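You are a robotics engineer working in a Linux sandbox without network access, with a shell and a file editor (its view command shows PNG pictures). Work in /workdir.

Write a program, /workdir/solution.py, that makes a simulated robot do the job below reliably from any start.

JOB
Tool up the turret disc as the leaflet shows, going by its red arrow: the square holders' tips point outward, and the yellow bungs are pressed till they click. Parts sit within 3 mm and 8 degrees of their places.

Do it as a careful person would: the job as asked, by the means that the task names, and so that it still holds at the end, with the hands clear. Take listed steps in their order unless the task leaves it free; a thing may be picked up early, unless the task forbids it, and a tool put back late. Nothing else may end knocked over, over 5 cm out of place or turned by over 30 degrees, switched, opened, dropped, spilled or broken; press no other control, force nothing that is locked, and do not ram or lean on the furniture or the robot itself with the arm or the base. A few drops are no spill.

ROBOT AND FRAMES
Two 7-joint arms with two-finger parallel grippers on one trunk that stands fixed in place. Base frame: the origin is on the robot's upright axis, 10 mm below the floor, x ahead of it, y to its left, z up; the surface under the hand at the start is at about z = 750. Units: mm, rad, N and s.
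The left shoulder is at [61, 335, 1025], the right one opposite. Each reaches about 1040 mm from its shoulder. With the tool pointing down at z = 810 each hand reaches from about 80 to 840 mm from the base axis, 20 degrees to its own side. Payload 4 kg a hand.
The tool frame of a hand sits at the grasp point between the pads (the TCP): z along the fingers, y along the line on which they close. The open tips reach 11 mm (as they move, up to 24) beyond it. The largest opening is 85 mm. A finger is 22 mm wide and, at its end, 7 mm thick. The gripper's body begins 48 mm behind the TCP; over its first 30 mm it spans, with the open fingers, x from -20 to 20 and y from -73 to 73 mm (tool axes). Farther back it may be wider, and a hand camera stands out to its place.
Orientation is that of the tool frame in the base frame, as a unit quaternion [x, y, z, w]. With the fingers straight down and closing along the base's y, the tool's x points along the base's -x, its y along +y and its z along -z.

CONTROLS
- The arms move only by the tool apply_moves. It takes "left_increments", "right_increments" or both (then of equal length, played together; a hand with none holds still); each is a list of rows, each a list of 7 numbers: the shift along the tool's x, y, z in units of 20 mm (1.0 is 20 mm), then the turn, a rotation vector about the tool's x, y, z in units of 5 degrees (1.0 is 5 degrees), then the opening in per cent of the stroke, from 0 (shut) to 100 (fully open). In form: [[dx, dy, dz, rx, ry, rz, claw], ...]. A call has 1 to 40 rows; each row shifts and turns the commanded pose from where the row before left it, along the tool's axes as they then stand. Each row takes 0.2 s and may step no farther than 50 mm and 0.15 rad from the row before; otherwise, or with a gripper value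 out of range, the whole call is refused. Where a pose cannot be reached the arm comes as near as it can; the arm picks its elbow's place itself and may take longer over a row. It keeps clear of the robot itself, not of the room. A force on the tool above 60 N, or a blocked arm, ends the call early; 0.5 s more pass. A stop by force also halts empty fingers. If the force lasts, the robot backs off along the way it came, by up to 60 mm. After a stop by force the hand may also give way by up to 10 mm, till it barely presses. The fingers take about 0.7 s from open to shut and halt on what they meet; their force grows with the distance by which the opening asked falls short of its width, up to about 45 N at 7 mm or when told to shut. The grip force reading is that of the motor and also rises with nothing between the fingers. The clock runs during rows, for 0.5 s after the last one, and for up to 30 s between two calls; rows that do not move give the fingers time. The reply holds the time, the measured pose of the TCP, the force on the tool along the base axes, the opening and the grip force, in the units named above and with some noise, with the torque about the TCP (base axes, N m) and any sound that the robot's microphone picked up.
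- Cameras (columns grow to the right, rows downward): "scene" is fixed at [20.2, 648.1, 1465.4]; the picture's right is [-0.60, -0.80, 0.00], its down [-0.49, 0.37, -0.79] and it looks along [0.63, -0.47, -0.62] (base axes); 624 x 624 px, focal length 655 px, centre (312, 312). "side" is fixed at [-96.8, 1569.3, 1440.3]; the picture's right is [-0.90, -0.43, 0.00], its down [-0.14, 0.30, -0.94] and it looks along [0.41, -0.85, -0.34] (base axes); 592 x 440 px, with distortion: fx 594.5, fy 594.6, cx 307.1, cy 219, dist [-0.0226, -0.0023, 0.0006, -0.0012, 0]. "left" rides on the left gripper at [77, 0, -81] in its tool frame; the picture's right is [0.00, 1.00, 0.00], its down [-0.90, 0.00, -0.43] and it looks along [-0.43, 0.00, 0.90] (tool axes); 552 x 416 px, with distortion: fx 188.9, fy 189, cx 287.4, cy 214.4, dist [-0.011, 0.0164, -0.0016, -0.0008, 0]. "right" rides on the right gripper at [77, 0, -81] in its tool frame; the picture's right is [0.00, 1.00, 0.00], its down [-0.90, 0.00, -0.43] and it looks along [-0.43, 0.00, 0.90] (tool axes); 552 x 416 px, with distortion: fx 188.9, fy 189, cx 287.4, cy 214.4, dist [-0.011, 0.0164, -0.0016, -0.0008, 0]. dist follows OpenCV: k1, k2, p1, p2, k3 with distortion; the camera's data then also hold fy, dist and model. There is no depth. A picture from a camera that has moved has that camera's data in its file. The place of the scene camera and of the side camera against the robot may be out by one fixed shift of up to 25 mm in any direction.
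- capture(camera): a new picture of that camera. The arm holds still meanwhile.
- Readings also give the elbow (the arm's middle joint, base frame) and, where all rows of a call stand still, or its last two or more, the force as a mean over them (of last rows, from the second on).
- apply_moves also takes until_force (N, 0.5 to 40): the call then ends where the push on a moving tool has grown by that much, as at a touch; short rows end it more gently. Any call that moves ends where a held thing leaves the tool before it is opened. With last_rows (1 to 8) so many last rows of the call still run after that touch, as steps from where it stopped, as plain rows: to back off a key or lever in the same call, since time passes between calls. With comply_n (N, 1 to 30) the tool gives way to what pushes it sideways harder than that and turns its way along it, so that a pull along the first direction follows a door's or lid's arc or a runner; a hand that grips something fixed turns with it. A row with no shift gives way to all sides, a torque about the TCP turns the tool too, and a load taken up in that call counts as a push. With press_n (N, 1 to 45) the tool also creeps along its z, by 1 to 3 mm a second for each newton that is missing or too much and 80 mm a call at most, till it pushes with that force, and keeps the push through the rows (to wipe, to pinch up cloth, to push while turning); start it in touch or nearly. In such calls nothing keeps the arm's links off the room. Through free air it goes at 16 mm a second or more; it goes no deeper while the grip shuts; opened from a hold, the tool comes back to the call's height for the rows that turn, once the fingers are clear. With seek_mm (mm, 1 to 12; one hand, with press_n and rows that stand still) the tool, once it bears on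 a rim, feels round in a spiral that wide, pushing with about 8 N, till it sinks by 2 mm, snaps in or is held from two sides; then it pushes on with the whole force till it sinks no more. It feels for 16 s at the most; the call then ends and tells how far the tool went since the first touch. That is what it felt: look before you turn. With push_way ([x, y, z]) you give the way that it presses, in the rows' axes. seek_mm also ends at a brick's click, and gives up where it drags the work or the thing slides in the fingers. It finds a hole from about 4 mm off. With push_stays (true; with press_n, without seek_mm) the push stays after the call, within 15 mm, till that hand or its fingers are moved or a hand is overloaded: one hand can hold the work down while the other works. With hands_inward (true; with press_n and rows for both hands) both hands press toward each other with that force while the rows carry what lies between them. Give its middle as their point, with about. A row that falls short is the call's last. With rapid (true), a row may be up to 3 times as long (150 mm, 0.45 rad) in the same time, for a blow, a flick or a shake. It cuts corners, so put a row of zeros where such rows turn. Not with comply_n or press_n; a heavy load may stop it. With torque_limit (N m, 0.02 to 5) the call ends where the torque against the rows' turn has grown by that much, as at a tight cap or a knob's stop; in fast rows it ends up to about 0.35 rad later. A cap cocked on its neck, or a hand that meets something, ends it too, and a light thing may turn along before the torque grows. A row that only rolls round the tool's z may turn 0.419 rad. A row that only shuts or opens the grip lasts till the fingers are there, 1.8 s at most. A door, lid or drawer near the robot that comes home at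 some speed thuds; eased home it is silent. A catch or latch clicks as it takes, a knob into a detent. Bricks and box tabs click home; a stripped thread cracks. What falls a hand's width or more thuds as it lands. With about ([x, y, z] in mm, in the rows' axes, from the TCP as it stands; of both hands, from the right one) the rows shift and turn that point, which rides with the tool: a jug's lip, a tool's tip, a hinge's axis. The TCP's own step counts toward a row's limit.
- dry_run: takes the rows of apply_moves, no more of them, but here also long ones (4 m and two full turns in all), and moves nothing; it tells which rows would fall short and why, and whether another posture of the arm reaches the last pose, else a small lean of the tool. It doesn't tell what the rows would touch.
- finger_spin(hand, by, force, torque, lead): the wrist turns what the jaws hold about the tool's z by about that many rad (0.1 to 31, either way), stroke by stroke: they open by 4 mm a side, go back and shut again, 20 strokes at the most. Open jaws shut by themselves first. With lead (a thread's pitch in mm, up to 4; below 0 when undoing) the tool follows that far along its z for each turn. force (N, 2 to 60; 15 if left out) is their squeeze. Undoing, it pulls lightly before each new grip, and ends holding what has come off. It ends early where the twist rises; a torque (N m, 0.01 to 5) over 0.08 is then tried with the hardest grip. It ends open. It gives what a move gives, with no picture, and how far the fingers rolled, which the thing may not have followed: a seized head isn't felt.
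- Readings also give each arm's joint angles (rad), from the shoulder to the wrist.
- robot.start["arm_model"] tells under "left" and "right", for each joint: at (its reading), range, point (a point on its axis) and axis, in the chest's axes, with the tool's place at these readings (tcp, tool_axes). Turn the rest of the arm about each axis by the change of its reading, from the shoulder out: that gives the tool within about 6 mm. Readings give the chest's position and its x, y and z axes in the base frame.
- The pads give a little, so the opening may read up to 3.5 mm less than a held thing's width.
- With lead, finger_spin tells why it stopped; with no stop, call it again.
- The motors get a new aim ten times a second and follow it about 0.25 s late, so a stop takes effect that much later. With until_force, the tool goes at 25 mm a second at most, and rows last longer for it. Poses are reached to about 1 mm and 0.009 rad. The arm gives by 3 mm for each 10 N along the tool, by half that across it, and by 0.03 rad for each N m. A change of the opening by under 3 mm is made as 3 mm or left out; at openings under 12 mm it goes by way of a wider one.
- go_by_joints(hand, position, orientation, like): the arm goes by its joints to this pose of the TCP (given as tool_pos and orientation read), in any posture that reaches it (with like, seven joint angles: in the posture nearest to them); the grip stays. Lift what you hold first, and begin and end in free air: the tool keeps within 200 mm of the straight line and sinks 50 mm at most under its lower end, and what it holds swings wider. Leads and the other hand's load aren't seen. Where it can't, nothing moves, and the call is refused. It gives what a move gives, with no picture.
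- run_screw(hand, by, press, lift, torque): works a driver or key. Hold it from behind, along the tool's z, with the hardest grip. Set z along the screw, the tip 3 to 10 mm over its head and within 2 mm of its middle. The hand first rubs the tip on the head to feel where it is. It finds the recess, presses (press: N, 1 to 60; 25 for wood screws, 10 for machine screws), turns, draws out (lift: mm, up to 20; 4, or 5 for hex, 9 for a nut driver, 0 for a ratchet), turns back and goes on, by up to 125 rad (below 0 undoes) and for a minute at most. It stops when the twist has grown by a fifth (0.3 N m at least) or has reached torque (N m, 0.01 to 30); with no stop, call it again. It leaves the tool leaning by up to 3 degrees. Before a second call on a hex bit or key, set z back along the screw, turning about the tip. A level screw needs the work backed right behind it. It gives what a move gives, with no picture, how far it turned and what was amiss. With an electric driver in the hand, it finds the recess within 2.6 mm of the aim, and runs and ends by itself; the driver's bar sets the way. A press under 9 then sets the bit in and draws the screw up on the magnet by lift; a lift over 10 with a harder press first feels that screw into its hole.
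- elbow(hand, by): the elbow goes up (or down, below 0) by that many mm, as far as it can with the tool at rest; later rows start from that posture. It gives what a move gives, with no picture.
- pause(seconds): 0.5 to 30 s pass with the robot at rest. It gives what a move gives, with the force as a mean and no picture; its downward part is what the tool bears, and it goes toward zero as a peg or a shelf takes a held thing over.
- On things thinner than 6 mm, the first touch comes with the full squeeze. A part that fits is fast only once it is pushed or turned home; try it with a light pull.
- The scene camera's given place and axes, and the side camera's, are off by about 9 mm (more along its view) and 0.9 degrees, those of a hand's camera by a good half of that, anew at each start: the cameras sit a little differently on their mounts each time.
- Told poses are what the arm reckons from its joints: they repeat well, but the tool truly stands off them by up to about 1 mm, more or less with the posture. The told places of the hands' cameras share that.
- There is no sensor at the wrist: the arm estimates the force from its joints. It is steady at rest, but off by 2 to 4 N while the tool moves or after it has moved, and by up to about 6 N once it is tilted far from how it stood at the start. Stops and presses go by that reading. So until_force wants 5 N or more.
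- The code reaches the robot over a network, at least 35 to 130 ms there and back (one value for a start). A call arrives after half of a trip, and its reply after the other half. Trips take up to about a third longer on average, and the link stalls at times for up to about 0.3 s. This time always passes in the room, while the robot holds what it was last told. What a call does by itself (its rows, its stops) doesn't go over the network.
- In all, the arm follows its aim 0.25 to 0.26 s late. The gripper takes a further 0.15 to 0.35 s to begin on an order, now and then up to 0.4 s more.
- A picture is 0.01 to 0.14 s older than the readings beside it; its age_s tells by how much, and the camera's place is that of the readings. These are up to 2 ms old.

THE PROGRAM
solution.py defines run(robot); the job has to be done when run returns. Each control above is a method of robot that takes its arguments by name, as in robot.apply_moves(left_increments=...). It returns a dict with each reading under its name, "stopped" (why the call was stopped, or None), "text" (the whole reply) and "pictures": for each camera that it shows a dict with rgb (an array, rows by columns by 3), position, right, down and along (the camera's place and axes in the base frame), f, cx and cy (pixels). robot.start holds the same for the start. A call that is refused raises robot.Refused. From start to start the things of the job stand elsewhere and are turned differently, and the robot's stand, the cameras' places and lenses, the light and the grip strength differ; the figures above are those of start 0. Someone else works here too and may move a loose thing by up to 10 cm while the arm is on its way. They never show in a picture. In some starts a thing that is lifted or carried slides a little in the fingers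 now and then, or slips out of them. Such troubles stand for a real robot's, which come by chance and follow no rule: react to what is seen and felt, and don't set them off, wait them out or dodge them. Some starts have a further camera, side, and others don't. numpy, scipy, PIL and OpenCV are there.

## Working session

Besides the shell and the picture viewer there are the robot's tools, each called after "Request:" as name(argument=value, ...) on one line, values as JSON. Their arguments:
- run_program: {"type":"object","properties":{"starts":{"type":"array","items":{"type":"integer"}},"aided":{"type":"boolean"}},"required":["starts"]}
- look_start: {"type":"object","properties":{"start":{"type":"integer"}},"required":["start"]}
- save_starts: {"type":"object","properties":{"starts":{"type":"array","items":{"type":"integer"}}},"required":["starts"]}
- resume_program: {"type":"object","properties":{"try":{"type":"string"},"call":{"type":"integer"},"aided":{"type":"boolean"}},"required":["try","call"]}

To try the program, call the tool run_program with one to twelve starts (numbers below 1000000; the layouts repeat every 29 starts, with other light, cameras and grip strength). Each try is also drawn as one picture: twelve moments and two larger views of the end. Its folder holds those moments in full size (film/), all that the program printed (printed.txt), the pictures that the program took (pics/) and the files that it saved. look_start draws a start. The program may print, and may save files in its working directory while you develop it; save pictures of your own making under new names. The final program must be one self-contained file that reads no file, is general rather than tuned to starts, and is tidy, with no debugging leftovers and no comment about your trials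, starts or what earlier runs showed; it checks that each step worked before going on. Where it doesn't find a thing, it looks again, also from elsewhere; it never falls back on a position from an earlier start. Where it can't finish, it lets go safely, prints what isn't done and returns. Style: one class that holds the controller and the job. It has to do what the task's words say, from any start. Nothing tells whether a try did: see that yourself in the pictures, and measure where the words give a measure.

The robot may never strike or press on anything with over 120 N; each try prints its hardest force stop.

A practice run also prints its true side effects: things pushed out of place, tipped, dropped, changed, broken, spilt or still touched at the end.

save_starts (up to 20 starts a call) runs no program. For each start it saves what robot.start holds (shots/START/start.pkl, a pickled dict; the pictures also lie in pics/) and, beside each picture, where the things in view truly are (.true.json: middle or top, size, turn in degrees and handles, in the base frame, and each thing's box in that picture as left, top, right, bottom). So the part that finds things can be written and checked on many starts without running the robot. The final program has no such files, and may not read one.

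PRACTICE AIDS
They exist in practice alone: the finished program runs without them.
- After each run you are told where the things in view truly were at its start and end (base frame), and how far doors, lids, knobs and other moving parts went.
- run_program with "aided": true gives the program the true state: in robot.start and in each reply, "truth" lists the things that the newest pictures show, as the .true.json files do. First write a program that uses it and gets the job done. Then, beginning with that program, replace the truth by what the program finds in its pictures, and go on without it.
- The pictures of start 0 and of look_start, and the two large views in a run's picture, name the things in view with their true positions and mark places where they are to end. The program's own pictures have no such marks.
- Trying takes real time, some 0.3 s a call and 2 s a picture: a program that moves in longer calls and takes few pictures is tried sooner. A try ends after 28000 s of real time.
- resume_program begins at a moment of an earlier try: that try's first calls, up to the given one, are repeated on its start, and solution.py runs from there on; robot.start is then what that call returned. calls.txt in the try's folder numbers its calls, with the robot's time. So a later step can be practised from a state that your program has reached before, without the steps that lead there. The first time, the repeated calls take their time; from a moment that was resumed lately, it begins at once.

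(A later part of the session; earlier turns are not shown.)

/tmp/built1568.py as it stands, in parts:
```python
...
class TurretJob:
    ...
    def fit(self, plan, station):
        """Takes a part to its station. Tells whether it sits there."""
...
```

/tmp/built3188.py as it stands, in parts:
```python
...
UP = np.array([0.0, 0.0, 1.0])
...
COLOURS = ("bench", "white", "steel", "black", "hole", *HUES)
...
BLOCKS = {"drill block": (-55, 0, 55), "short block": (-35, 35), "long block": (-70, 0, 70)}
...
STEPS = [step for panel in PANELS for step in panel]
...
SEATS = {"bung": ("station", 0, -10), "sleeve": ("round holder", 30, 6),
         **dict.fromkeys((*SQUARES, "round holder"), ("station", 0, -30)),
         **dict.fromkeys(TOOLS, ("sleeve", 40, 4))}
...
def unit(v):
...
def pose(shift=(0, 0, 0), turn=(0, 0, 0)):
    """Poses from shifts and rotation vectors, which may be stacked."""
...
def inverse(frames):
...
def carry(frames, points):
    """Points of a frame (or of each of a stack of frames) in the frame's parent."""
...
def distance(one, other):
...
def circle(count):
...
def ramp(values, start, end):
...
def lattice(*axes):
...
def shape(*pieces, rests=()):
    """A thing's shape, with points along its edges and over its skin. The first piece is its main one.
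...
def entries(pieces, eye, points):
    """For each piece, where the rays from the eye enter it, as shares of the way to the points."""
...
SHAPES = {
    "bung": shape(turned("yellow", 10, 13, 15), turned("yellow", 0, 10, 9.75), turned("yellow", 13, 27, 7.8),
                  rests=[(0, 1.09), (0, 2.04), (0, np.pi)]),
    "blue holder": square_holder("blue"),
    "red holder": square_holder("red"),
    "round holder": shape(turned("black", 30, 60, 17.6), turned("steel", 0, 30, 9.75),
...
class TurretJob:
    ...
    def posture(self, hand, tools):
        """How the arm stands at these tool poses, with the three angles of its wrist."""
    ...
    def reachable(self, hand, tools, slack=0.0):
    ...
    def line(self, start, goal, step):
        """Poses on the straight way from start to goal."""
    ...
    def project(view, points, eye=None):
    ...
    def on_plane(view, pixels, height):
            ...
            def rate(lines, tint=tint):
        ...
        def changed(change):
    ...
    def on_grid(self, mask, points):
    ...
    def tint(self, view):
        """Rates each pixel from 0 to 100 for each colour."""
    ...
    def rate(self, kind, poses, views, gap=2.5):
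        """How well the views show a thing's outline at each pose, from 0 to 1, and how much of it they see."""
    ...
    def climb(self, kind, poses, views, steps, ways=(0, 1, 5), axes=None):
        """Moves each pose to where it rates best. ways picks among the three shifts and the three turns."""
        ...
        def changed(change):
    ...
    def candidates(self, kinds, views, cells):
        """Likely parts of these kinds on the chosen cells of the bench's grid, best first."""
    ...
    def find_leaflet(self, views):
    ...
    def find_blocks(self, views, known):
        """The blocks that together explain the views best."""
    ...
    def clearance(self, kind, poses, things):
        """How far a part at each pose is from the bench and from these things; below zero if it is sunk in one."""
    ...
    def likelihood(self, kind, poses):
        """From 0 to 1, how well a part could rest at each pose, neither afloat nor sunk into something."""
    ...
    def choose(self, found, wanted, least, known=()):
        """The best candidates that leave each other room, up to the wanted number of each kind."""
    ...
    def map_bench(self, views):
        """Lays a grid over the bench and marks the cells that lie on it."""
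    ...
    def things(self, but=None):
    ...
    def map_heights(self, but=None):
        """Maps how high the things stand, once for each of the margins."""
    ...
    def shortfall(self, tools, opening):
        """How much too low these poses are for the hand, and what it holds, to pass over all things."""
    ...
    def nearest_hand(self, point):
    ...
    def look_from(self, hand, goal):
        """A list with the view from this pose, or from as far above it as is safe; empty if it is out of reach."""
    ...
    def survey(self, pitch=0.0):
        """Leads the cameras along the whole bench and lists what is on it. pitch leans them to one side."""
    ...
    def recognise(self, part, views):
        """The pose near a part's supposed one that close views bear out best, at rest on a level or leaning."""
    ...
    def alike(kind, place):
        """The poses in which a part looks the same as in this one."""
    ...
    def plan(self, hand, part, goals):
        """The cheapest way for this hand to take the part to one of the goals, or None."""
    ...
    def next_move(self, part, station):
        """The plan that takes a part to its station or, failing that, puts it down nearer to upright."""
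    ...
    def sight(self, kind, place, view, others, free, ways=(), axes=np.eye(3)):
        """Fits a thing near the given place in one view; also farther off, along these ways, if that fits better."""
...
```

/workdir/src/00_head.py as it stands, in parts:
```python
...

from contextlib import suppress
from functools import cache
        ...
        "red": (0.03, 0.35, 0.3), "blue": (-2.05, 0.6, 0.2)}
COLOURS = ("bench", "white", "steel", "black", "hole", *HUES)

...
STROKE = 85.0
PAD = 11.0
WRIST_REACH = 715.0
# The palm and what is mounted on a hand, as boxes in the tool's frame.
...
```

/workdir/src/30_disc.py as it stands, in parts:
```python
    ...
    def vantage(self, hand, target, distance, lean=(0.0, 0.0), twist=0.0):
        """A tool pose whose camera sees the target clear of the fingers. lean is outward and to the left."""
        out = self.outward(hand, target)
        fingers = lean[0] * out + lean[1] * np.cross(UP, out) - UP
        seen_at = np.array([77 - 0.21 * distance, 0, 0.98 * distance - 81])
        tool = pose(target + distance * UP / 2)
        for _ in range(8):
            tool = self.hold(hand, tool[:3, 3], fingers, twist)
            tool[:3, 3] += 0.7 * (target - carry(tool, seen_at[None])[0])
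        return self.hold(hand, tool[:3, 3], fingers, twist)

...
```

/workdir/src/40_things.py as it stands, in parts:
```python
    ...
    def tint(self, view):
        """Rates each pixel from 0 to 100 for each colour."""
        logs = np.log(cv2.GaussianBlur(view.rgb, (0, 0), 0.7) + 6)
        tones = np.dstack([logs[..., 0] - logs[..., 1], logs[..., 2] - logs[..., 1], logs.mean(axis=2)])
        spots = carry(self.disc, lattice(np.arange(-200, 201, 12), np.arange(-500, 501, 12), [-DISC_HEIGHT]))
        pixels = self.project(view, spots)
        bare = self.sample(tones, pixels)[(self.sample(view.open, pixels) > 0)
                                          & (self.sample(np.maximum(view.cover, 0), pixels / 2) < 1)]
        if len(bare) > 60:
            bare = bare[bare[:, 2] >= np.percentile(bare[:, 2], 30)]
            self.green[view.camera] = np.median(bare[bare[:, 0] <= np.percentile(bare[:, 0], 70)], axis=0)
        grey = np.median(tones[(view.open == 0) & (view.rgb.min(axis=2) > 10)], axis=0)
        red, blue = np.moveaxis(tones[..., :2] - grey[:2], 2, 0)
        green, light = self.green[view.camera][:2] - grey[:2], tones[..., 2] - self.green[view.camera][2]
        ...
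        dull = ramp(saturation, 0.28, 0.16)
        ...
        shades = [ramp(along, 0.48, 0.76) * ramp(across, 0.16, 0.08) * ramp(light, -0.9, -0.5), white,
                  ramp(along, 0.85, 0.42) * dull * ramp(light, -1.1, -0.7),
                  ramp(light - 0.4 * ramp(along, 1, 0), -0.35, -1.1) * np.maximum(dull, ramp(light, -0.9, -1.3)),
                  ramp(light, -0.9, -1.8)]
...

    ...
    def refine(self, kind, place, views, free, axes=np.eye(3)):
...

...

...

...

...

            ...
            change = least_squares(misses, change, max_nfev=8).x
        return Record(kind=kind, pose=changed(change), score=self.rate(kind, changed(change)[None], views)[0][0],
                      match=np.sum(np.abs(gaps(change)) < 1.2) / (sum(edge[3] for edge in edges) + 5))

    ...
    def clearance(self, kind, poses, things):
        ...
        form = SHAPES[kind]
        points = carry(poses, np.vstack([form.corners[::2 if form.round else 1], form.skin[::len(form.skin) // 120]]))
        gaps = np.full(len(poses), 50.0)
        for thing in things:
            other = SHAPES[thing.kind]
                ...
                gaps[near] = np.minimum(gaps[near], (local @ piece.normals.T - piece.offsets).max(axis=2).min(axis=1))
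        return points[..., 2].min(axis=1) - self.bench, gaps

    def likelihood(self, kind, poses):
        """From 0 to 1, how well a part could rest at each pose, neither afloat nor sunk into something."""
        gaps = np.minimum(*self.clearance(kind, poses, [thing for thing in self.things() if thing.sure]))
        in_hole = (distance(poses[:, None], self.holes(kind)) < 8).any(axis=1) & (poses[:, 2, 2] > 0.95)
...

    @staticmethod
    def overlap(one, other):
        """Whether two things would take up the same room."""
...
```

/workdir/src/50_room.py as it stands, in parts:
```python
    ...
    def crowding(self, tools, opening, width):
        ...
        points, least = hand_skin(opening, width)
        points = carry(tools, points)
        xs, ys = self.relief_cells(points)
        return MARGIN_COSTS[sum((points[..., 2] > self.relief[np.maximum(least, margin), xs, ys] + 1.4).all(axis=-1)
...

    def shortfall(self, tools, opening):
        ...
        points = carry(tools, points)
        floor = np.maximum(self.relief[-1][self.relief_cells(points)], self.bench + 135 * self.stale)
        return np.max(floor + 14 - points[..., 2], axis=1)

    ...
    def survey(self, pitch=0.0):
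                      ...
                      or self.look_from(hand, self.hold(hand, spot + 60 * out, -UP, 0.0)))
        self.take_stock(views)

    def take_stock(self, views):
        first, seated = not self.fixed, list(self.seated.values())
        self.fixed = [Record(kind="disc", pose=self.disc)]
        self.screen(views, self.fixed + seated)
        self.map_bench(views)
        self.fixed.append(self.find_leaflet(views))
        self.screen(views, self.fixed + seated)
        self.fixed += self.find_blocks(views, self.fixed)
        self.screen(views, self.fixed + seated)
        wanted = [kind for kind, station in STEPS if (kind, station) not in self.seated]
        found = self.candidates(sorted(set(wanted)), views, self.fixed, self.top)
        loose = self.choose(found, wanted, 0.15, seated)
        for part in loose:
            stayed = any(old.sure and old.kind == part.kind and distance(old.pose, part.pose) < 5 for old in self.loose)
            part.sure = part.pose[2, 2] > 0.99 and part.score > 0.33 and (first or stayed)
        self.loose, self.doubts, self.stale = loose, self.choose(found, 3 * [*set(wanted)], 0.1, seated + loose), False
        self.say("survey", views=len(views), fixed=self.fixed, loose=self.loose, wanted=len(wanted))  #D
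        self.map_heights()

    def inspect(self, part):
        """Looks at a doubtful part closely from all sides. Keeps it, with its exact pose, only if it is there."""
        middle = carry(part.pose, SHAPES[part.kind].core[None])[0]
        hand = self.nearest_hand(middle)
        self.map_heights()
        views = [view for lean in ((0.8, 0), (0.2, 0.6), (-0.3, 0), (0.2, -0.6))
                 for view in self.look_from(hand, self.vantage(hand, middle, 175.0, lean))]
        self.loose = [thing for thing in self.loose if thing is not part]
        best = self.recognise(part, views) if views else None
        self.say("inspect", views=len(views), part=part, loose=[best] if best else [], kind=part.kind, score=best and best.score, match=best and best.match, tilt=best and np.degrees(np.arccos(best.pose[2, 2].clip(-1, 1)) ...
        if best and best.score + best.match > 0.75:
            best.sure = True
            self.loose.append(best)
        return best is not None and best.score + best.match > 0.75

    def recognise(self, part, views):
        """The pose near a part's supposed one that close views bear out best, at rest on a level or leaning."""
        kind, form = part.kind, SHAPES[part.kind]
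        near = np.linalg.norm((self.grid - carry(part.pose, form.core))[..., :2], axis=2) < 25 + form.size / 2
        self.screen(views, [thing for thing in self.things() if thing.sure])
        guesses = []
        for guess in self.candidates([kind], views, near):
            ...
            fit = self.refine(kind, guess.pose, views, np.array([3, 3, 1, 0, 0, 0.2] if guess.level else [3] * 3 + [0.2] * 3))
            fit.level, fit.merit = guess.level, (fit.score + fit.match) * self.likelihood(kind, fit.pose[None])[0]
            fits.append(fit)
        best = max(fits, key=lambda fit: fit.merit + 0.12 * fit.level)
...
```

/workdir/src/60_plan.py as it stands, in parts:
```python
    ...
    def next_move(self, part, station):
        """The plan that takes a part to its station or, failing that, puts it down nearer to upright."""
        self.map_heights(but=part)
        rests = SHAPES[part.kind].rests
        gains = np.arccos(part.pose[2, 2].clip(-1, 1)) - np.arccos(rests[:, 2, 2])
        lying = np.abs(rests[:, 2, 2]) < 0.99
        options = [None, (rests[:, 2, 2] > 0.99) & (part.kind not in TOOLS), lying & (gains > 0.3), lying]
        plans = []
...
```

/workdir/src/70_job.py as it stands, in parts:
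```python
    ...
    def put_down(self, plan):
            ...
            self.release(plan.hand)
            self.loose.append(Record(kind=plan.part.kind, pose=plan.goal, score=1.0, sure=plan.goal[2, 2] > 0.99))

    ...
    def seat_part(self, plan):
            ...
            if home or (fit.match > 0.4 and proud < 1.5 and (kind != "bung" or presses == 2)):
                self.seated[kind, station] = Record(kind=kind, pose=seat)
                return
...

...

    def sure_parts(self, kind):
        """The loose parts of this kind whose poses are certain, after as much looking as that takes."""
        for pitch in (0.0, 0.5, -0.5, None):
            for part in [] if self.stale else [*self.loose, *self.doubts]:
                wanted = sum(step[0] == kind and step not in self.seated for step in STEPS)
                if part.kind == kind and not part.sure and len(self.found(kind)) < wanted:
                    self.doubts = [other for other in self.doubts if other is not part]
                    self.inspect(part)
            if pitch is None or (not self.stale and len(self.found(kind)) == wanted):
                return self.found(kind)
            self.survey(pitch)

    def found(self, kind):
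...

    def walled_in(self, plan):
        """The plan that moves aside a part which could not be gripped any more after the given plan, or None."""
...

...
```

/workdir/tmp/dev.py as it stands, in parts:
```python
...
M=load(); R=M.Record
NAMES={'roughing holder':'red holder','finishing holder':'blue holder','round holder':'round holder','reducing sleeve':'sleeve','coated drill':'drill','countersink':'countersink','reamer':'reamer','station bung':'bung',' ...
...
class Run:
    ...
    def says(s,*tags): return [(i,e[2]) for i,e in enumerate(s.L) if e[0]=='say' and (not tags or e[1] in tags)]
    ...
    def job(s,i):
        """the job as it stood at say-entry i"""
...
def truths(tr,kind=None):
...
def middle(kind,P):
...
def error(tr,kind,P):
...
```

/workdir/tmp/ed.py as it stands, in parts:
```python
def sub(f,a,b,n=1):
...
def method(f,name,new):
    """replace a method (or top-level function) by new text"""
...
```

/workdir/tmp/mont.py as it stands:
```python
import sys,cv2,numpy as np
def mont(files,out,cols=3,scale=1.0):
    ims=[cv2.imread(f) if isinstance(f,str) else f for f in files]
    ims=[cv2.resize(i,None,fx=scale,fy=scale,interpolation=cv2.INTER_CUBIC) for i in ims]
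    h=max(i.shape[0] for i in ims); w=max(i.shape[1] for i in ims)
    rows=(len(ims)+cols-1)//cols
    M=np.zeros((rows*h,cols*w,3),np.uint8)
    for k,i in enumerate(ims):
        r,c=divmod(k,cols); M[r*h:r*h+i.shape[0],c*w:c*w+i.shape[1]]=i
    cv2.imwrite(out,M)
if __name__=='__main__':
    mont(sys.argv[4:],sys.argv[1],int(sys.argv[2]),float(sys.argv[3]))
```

View /workdir/tmp/a.png

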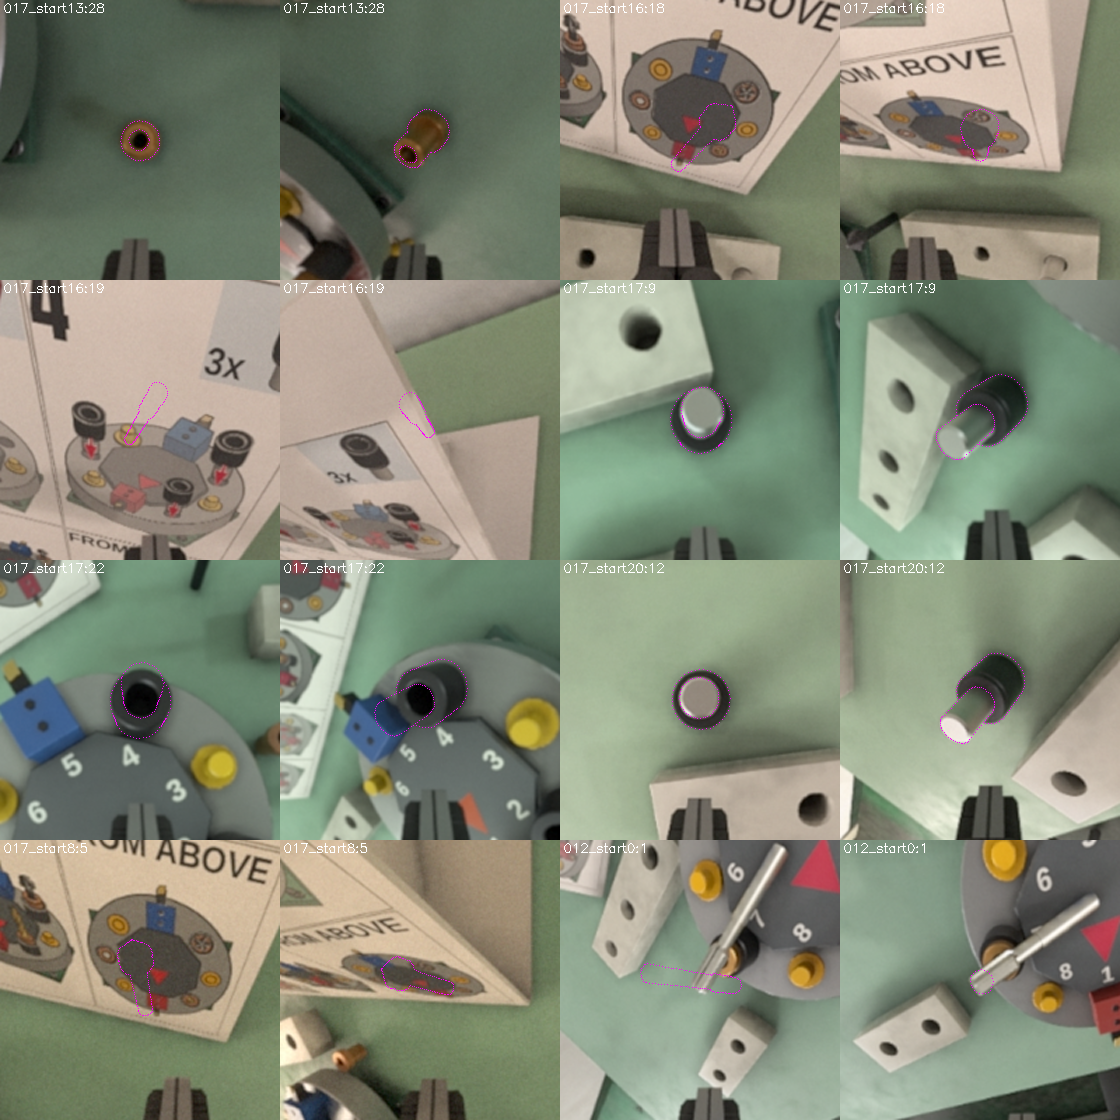

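```bash
cd /workdir/tmp; cat > e.py <<'EOF'
from ed import *
method('40','screen','''
    def cover(self, view, things):
        """For every other pixel of a view, how high these things stand in its sight."""
        heights, eye = np.full(np.array(view.open.shape) // 2 + 1, -np.inf, "f"), view.eye[:3, 3]
        for thing in things:
            local = inverse(thing.pose)
            for piece in SHAPES[thing.kind].pieces:
                corners = self.project(view, carry(thing.pose, piece.rings.reshape(-1, 3))) / 2
                low, high = np.clip([corners.min(axis=0), corners.max(axis=0) + 2], 0, heights.shape[::-1])
                if corners.min() < -4000:
                    low, high = (0, 0), heights.shape[::-1]
                cells = lattice(range(int(low[0]), int(high[0])), range(int(low[1]), int(high[1]))).astype(int)
                ends = self.on_plane(view, 2.0 * cells + 0.5, eye[2] - 1)
                drops = entries([piece], carry(local, eye)[0], carry(local, ends))[0]
                np.maximum.at(heights, (cells[:, 1], cells[:, 0]), eye[2] - drops)
        return heights

    def screen(self, views, things):
        """Notes what these things hide in each view, and rates its pixels for the colours that stand out there."""
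        for view in views:
            disc, leaflet, others = (self.cover(view, [thing for thing in things if thing.kind in kinds])
                                     for kinds in (["disc"], ["leaflet"], [*BLOCKS, *SEATS]))
            view.cover = np.maximum.reduce([disc, leaflet, others])
            if not hasattr(view, "tints"):
                self.tint(view)
            beyond = np.zeros(view.cover.shape, bool)
            if self.top is not None:
                pixels = 2.0 * lattice(*map(range, beyond.shape))[:, ::-1]
                beyond = ~self.on_grid(self.top, self.on_plane(view, pixels, self.bench)).reshape(beyond.shape)
            mottled = (beyond | (leaflet > 0)) & (np.maximum(disc, others) < 0)
            zones = cv2.dilate(np.uint8(np.dstack([mottled, disc > 0, others > disc])), np.ones((3, 3), np.uint8))
            zones = zones.repeat(2, 0).repeat(2, 1)[:view.open.shape[0], :view.open.shape[1]] > 0
            mottled, on_disc, on_others = np.moveaxis(zones, 2, 0)
            view.shades = view.tints.copy()
            view.shades[on_disc, COLOURS.index("steel")] = view.tints[on_disc, COLOURS.index("gleam")]
            view.shades[mottled, COLOURS.index("black")] = -1
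            view.shades[mottled | on_others, COLOURS.index("steel")] = -1
            view.shades[on_disc | on_others | (mottled & np.any(leaflet > 0)), COLOURS.index("white")] = -1
            view.shades[view.open == 0] = -1
'''.replace('''            zones = cv2.dilate(np.uint8(np.dstack([mottled, disc > 0, others > disc])), np.ones((3, 3), np.uint8))''','''            zones = cv2.dilate(np.uint8(np.dstack([mottled, view.cover > 0, disc > 0, others > disc])), None)''').replace('mottled, on_disc, on_others =','mottled, covered, on_disc, on_others =').replace('on_disc | on_others | (mottled & np.any(leaflet > 0))','covered'))
sub('00','"steel", "black"','"steel", "gleam", "black"')
sub('40','''* dull * ramp(light, -1.1, -0.7),
                  ramp(light - 0.4''','''* dull * ramp(light, -1.1, -0.7), dull * ramp(light, -0.6, 0.2),
                  ramp(light - 0.4''')
sub('40','''        points = carry(poses, np.vstack([form.corners[::2 if form.round else 1], form.skin[::len(form.skin) // 120]]))
        gaps = np.full(len(poses), 50.0)
''','''        points = carry(poses, np.vstack([form.core, form.corners[::1 + form.round], form.skin[::len(form.skin) // 120]]))
        gaps = points[..., 2].min(axis=1) - self.bench
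''')
sub('40','return points[..., 2].min(axis=1) - self.bench, gaps','return gaps')
sub('40','gaps = np.minimum(*self.clearance(kind, poses, [thing for thing in self.things() if thing.sure]))','gaps = self.clearance(kind, poses, self.known())')
sub('40','''        return Record(kind=kind, pose=changed(change), score=self.rate(kind, changed(change)[None], views)[0][0],
''','''        (score,), (seen,) = self.rate(kind, changed(change)[None], views)
        return Record(kind=kind, pose=changed(change), score=score, seen=seen,
''')
sub('50','''    @staticmethod
    def relief_cells''','''    def known(self):
        return [thing for thing in self.things() if thing.sure]

    def missing(self):
        """The kinds of the parts whose places are not certain."""
        return list((Counter(kind for kind, _ in STEPS) - Counter(thing.kind for thing in self.known())).elements())

    @staticmethod
    def relief_cells''')
sub('00','from contextlib','from collections import Counter\nfrom contextlib')
sub('50','self.screen(views, [thing for thing in self.things() if thing.sure])','self.screen(views, self.known())')
sub('50','''            fit.level, fit.merit = guess.level, (fit.score + fit.match) * self.likelihood(kind, fit.pose[None])[0]
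''','''            fit.level = guess.level
            fit.merit = (fit.score + fit.match * ramp(fit.seen, 0, 1.5)) * self.likelihood(kind, fit.pose[None])[0]
''')
method('50','take_stock','''
    def take_stock(self, views):
        """Finds the leaflet and the blocks, checks that the known parts are still there, and seeks the others."""
        first, seated = not self.fixed, list(self.seated.values())
        self.fixed = [Record(kind="disc", pose=self.disc, sure=True)]
        self.screen(views, self.fixed + seated)
        self.map_bench(views)
        self.fixed.append(self.find_leaflet(views))
        self.screen(views, self.fixed + seated)
        self.fixed += self.find_blocks(views, self.fixed)
        self.screen(views, self.fixed + seated)
        self.loose = [part for part in self.loose if part.sure and self.stayed(part, views)]
        self.screen(views, self.known())
        wanted = self.missing()
        found = self.candidates(sorted(set(wanted)), views, self.top)
        chosen = self.choose(found, wanted, 0.15)
        for part in chosen:
            part.sure = first and part.level and part.pose[2, 2] > 0.99 and part.score > 0.33
        self.loose, self.doubts = self.loose + chosen, self.choose(found, 3 * [*set(wanted)], 0.1, chosen)
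        self.stale = False
        self.say("survey", views=len(views), fixed=self.fixed, loose=self.loose, wanted=len(wanted))  #D
        self.map_heights()

    def stayed(self, part, views):
        """Whether the views show a part where it was."""
        moved = self.climb(part.kind, part.pose[None], views, (3, 2, 2))
        (here, there), (seen, _) = self.rate(part.kind, np.array([part.pose, *moved]), views)
        return seen < 0.3 or here > max(0.2, 0.75 * there)

    def close_views(self, hand, part):
        """Tool poses from which the camera sees a part closely, openly and from different sides."""
        points = carry(part.pose, SHAPES[part.kind].skin[::len(SHAPES[part.kind].skin) // 8])
        spin, pitch, off, far = lattice(circle(16), np.arange(-0.9, 0.95, 0.3), (-0.15, 0.25), (165, 205, 255)).T
        tools = (pose(points.mean(axis=0), np.outer(spin, UP)) @ pose(turn=np.outer(np.pi + pitch, (0, 1, 0)))
                 @ pose(np.column_stack([far * np.sin(off), 0 * far, -far * np.cos(off)]) - CAMERA))
        tools = tools[self.reachable(hand, tools)]
        tools = tools[self.shortfall(tools, 0) < 0]
        sights = carry(tools, CAMERA) - points
        rays = points + np.multiply.outer(np.linspace(0.04, 0.7, 23), sights)
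        merits = (0.25 + (rays[..., 2] > self.backdrop[self.relief_cells(rays)]).all(axis=0).mean(axis=1)) / np.linalg.norm(sights.mean(axis=1), axis=1)
        sights, chosen = unit(sights.mean(axis=1)), []
        novelty = np.arccos(sights[:, 2]).clip(0, 0.7)
        while len(chosen) < min(4, len(tools)):
            chosen.append(np.argmax(merits * novelty))
            novelty = np.arccos((sights @ sights[chosen].T).max(axis=1).clip(0.55, 1))
        return sorted(tools[chosen], key=lambda tool: self.posture(hand, tool).twist)
''')
method('50','inspect','''
    def inspect(self, part):
        """Looks at a doubtful part closely from all sides. Keeps it, with its exact pose, only if it is there."""
        hand = self.nearest_hand(part.pose[:3, 3])
        self.loose = [part] + [thing for thing in self.loose if thing is not part]
        views = [view for tool in self.close_views(hand, part) for view in self.look_from(hand, tool)]
        self.loose = self.loose[1:]
        best = self.recognise(part, views) if views else None
        self.say("inspect", views=len(views), part=part, loose=[best] if best else [], kind=part.kind, score=best and best.score, match=best and best.match, merit=best and best.merit, tilt=best and np.degrees(np.arccos(best.pose[2, 2].clip(-1, 1))))  #D
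        if best and best.merit > 0.75:
            best.sure = True
            self.loose.append(best)
''')
sub('50','''        points = carry(part.pose, SHAPES[part.kind].skin[::len(SHAPES[part.kind].skin) // 8])
''','''        self.map_heights(but=part)
        around = self.relief[0]
        self.map_heights()
        points = carry(part.pose, SHAPES[part.kind].skin[::len(SHAPES[part.kind].skin) // 8])
''')
sub('50','''        merits = (0.25 + (rays[..., 2] > self.backdrop[self.relief_cells(rays)]).all(axis=0).mean(axis=1)) / np.linalg.norm(sights.mean(axis=1), axis=1)
''','''        clear = (rays[..., 2] > around[self.relief_cells(rays)]).all(axis=0).mean(axis=1)
        merits = (0.25 + clear) / np.linalg.norm(sights.mean(axis=1), axis=1)
''')
sub('50','self.bench + 135 * self.stale)','self.bench + (135 if self.stale else 75 * unsure))')
sub('50','''        points = carry(tools, points)
        floor =''','''        points, unsure = carry(tools, points), len(self.missing()) > bool(self.held)
        floor =''')
sub('00','PAD = 11.0','PAD = 11.0\nCAMERA = np.array([77.0, 0.0, -81.0])')
sub('30','np.array([77 - 0.21 * distance, 0, 0.98 * distance - 81])','CAMERA + distance * np.array([-0.21, 0, 0.98])')
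sub('70','self.seated[kind, station] = Record(kind=kind, pose=seat)','self.seated[kind, station] = Record(kind=kind, pose=seat, sure=True)')
sub('70','score=1.0, sure=plan.goal[2, 2] > 0.99','level=True, sure=plan.goal[2, 2] > 0.99')
method('70','sure_parts','''
    def sure_parts(self, kind):
        """The loose parts of this kind whose poses are certain, after as much looking as that takes."""
        for pitch in (0.0, 0.5, -0.5, None):
            for part in [] if self.stale else [*self.loose, *self.doubts]:
                if not part.sure and part.kind in self.missing():
                    self.doubts = [other for other in self.doubts if other is not part]
                    self.inspect(part)
            if pitch is None or not (self.stale or kind in self.missing()):
                return [part for part in self.loose if part.kind == kind and part.sure]
            self.survey(pitch)
''')
method('70','found','')
method('70','walled_in','''
    def grip_cost(self, part):
        self.map_heights(but=part)
        plans = [self.plan(hand, part, self.alike(part.kind, part.pose)) for hand in self.discs]
        return min((plan.cost for plan in plans if plan), default=np.inf)

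    def walled_in(self, plan):
        """The plan that moves aside a part which would be hard to grip after the given plan, or None."""
        step = plan.part.kind, plan.station
        for part in self.loose:
            if plan.station and part.sure and part is not plan.part and distance(part.pose, plan.goal) < 140:
                self.seated[step] = Record(kind=plan.part.kind, pose=plan.goal, sure=True)
                later = self.grip_cost(part)
                del self.seated[step]
                if later > 3.5 and later > self.grip_cost(part) + 1.5:
                    self.say("!aside", kind=part.kind, later=later)  #D
                    return self.next_move(part, None)
        return None
''')
EOF
python e.py; time python i1.py '01[27]*' | cut -c1-220;  cat > i2.py <<'EOF'
# re-run recorded surveys
import os; os.environ['OMP_NUM_THREADS']=os.environ['OPENBLAS_NUM_THREADS']='1'
from dev import *
from multiprocessing import Pool
cv2.setNumThreads(1)
def one(d):
    r=Run(d); out=[]
    for n,(i,kw) in enumerate(r.says('survey')[:9]):
        j=[j for j,_ in r.says() if j<i][-1]; job=r.job(j); vs=r.views(job,i,kw['views']); job.say=lambda *a,**k:None
        tr={(t['name'],tuple(t['centre'])):t for v in vs for t in truths(v.truth)}
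        for p in job.loose: p.sure=p.sure or (np.linalg.norm(error(list(tr.values()),p.kind,p.pose)[0])<3)
        old=[p for p in job.loose if p.sure]
        t0=time.time(); job.take_stock(vs); line=[]
        for p in old:
            e=np.linalg.norm(error(list(tr.values()),p.kind,p.pose)[0]); kept=any(p is q for q in job.loose)
            if kept!=(e<4): line.append('%s %s e=%.0f'%('kept' if kept else 'forgot',p.kind[:5],e))
        for t in tr.values():
            k=NAMES.get(t['name']); c=np.array(t['centre'])
            if k in(None,'leaflet') or c[2]<600: continue
            ds=lambda L:min([np.linalg.norm(middle(k,x.pose)-c) for x in L if x.kind==k]+[999])
            if ds(job.seated.values())<5: continue
            a,b=ds(job.loose+job.fixed),ds(job.doubts)
            if a>(8 if 'block' in k else 20): line.append('MISS %s %s %s %.0f/%.0f'%(k,M.carry(M.inverse(job.disc),c)[0].round(),t.get('tilt'),a,b))
        if n==0: line+=['unsure %s %.2f %d'%(p.kind[:5],p.score,p.level) for p in job.loose if not p.sure]
        if line or n==0: out.append('%s:%d %.0fs %s'%(r.name,n,time.time()-t0,'; '.join(line)))
    return out
if __name__=='__main__':
    ds=[d for a in sys.argv[1:] for d in sorted(glob.glob('/workdir/runs/'+a))]
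    for x in Pool(2).map(one,ds,1): print('\n'.join(x))
EOF
time python i2.py '01[267]*'
```

```text
time 2.0576635821835025
blue holder T [1.22 1.24 1.25 1.26 1.28 1.29 1.3  1.3  1.32 1.36 1.39 1.52] F [0.61]
bung T [1.42 1.43 1.44 1.46 1.48 1.49 1.63 1.64 1.71 1.73 1.77 1.8 ] F [0. 0.]
countersink T [0.88 0.93 1.04 1.35 1.4  1.41] F [0.28 0.3  0.3  0.35 0.35 0.5 ]
drill T [1.31 1.51 1.52 1.56 1.57 1.58 1.59] F [0.3]
reamer T [1.16 1.21 1.24 1.69] F [0.39 0.45 0.69 0.78 0.82]
red holder T [1.27 1.49] F []
round holder T [0.89 0.9  1.17 1.19 1.22 1.3  1.31 1.38 1.45] F [0.18 0.18 0.26 0.26 1.1  1.4 ]
sleeve T [1.22 1.24 1.47] F [0.1  0.19 0.2  1.59]
F reamer 0.82 012_start0:3 0.34+0.47 e=1 tilt 120/63
F reamer 0.78 012_start0:5 0.36+0.42 e=2 tilt 118/63
F sleeve 1.59 017_start13:28 0.87+0.72 e=nan tilt 180/None
W drill 1.13 017_start16:6 0.66+0.47 e=4 tilt 90/90
F reamer 0.69 017_start16:19 0.53+0.46 e=271 tilt 17/0
F round holder 1.10 017_start17:9 0.40+0.70 e=nan tilt 180/None
W bung 1.55 017_start20:0 0.95+0.60 e=2 tilt 180/0
W bung 1.55 017_start20:1 0.96+0.59 e=2 tilt 180/0
F round holder 1.40 017_start20:12 0.61+0.80 e=nan tilt 180/None
012_start0:0 18s 
012_start0:2 8s MISS reamer [ -5. -52.  38.] 63 38/35
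012_start0:4 23s MISS reamer [ -5. -52.  38.] 63 42/17
012_start1:0 18s 
012_start2:0 18s 
012_start2:1 7s MISS round holder [-204. -190.  -35.] 180 77/1
012_start3:0 17s 
012_start4:0 17s 
012_start6:0 18s 
016_start10:0 16s unsure bung 0.51 1; unsure bung 0.44 0; unsure sleev 0.31 1
016_start12:0 16s 
016_start5:0 17s MISS blue holder [ 184. -222.  -36.] 0 25/999; MISS short block [  69. -188.  -46.] 0 9/999; unsure red h 0.33 0
016_start7:0 16s MISS long block [ -58. -258.  -39.] 0 9/999; MISS drill block [-116.  227.  -43.] 0 8/999; unsure round 0.58 0
016_start8:0 17s unsure round 0.26 1
016_start8:1 8s kept drill e=5; kept reame e=5; kept sleev e=4; kept sleev e=4
016_start9:0 16s 
017_start12:0 16s 
017_start12:4 7s MISS round holder [  12. -205.  -49.] 90 172/3
017_start13:0 16s 
017_start13:1 6s MISS bung [105.  40. -51.] 150 173/3
017_start16:0 16s MISS drill block [-85. 255. -50.] 0 9/999; unsure bung 0.40 1; unsure count 0.29 1
017_start16:1 6s MISS bung [24. 84. 14.] 115 132/1
017_start16:3 7s MISS round holder [ 148. -139.  -47.] 90 143/2
017_start17:0 16s 
017_start17:5 7s kept drill e=nan; kept sleev e=nan; kept sleev e=nan; kept sleev e=nan; kept round e=nan; kept count e=nan; kept reame e=nan
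017_start20:0 16s 
017_start20:2 8s kept drill e=nan; kept sleev e=nan; kept sleev e=nan; kept sleev e=nan; kept round e=nan; kept reame e=nan; kept round e=nan; kept count e=nan
017_start8:0 17s unsure round 0.31 1; unsure red h 0.30 1
real	1m39.435s
user	3m6.818s
sys	0m6.719s

real	5m59.468s
user	11m36.233s
sys	0m1.429s
```

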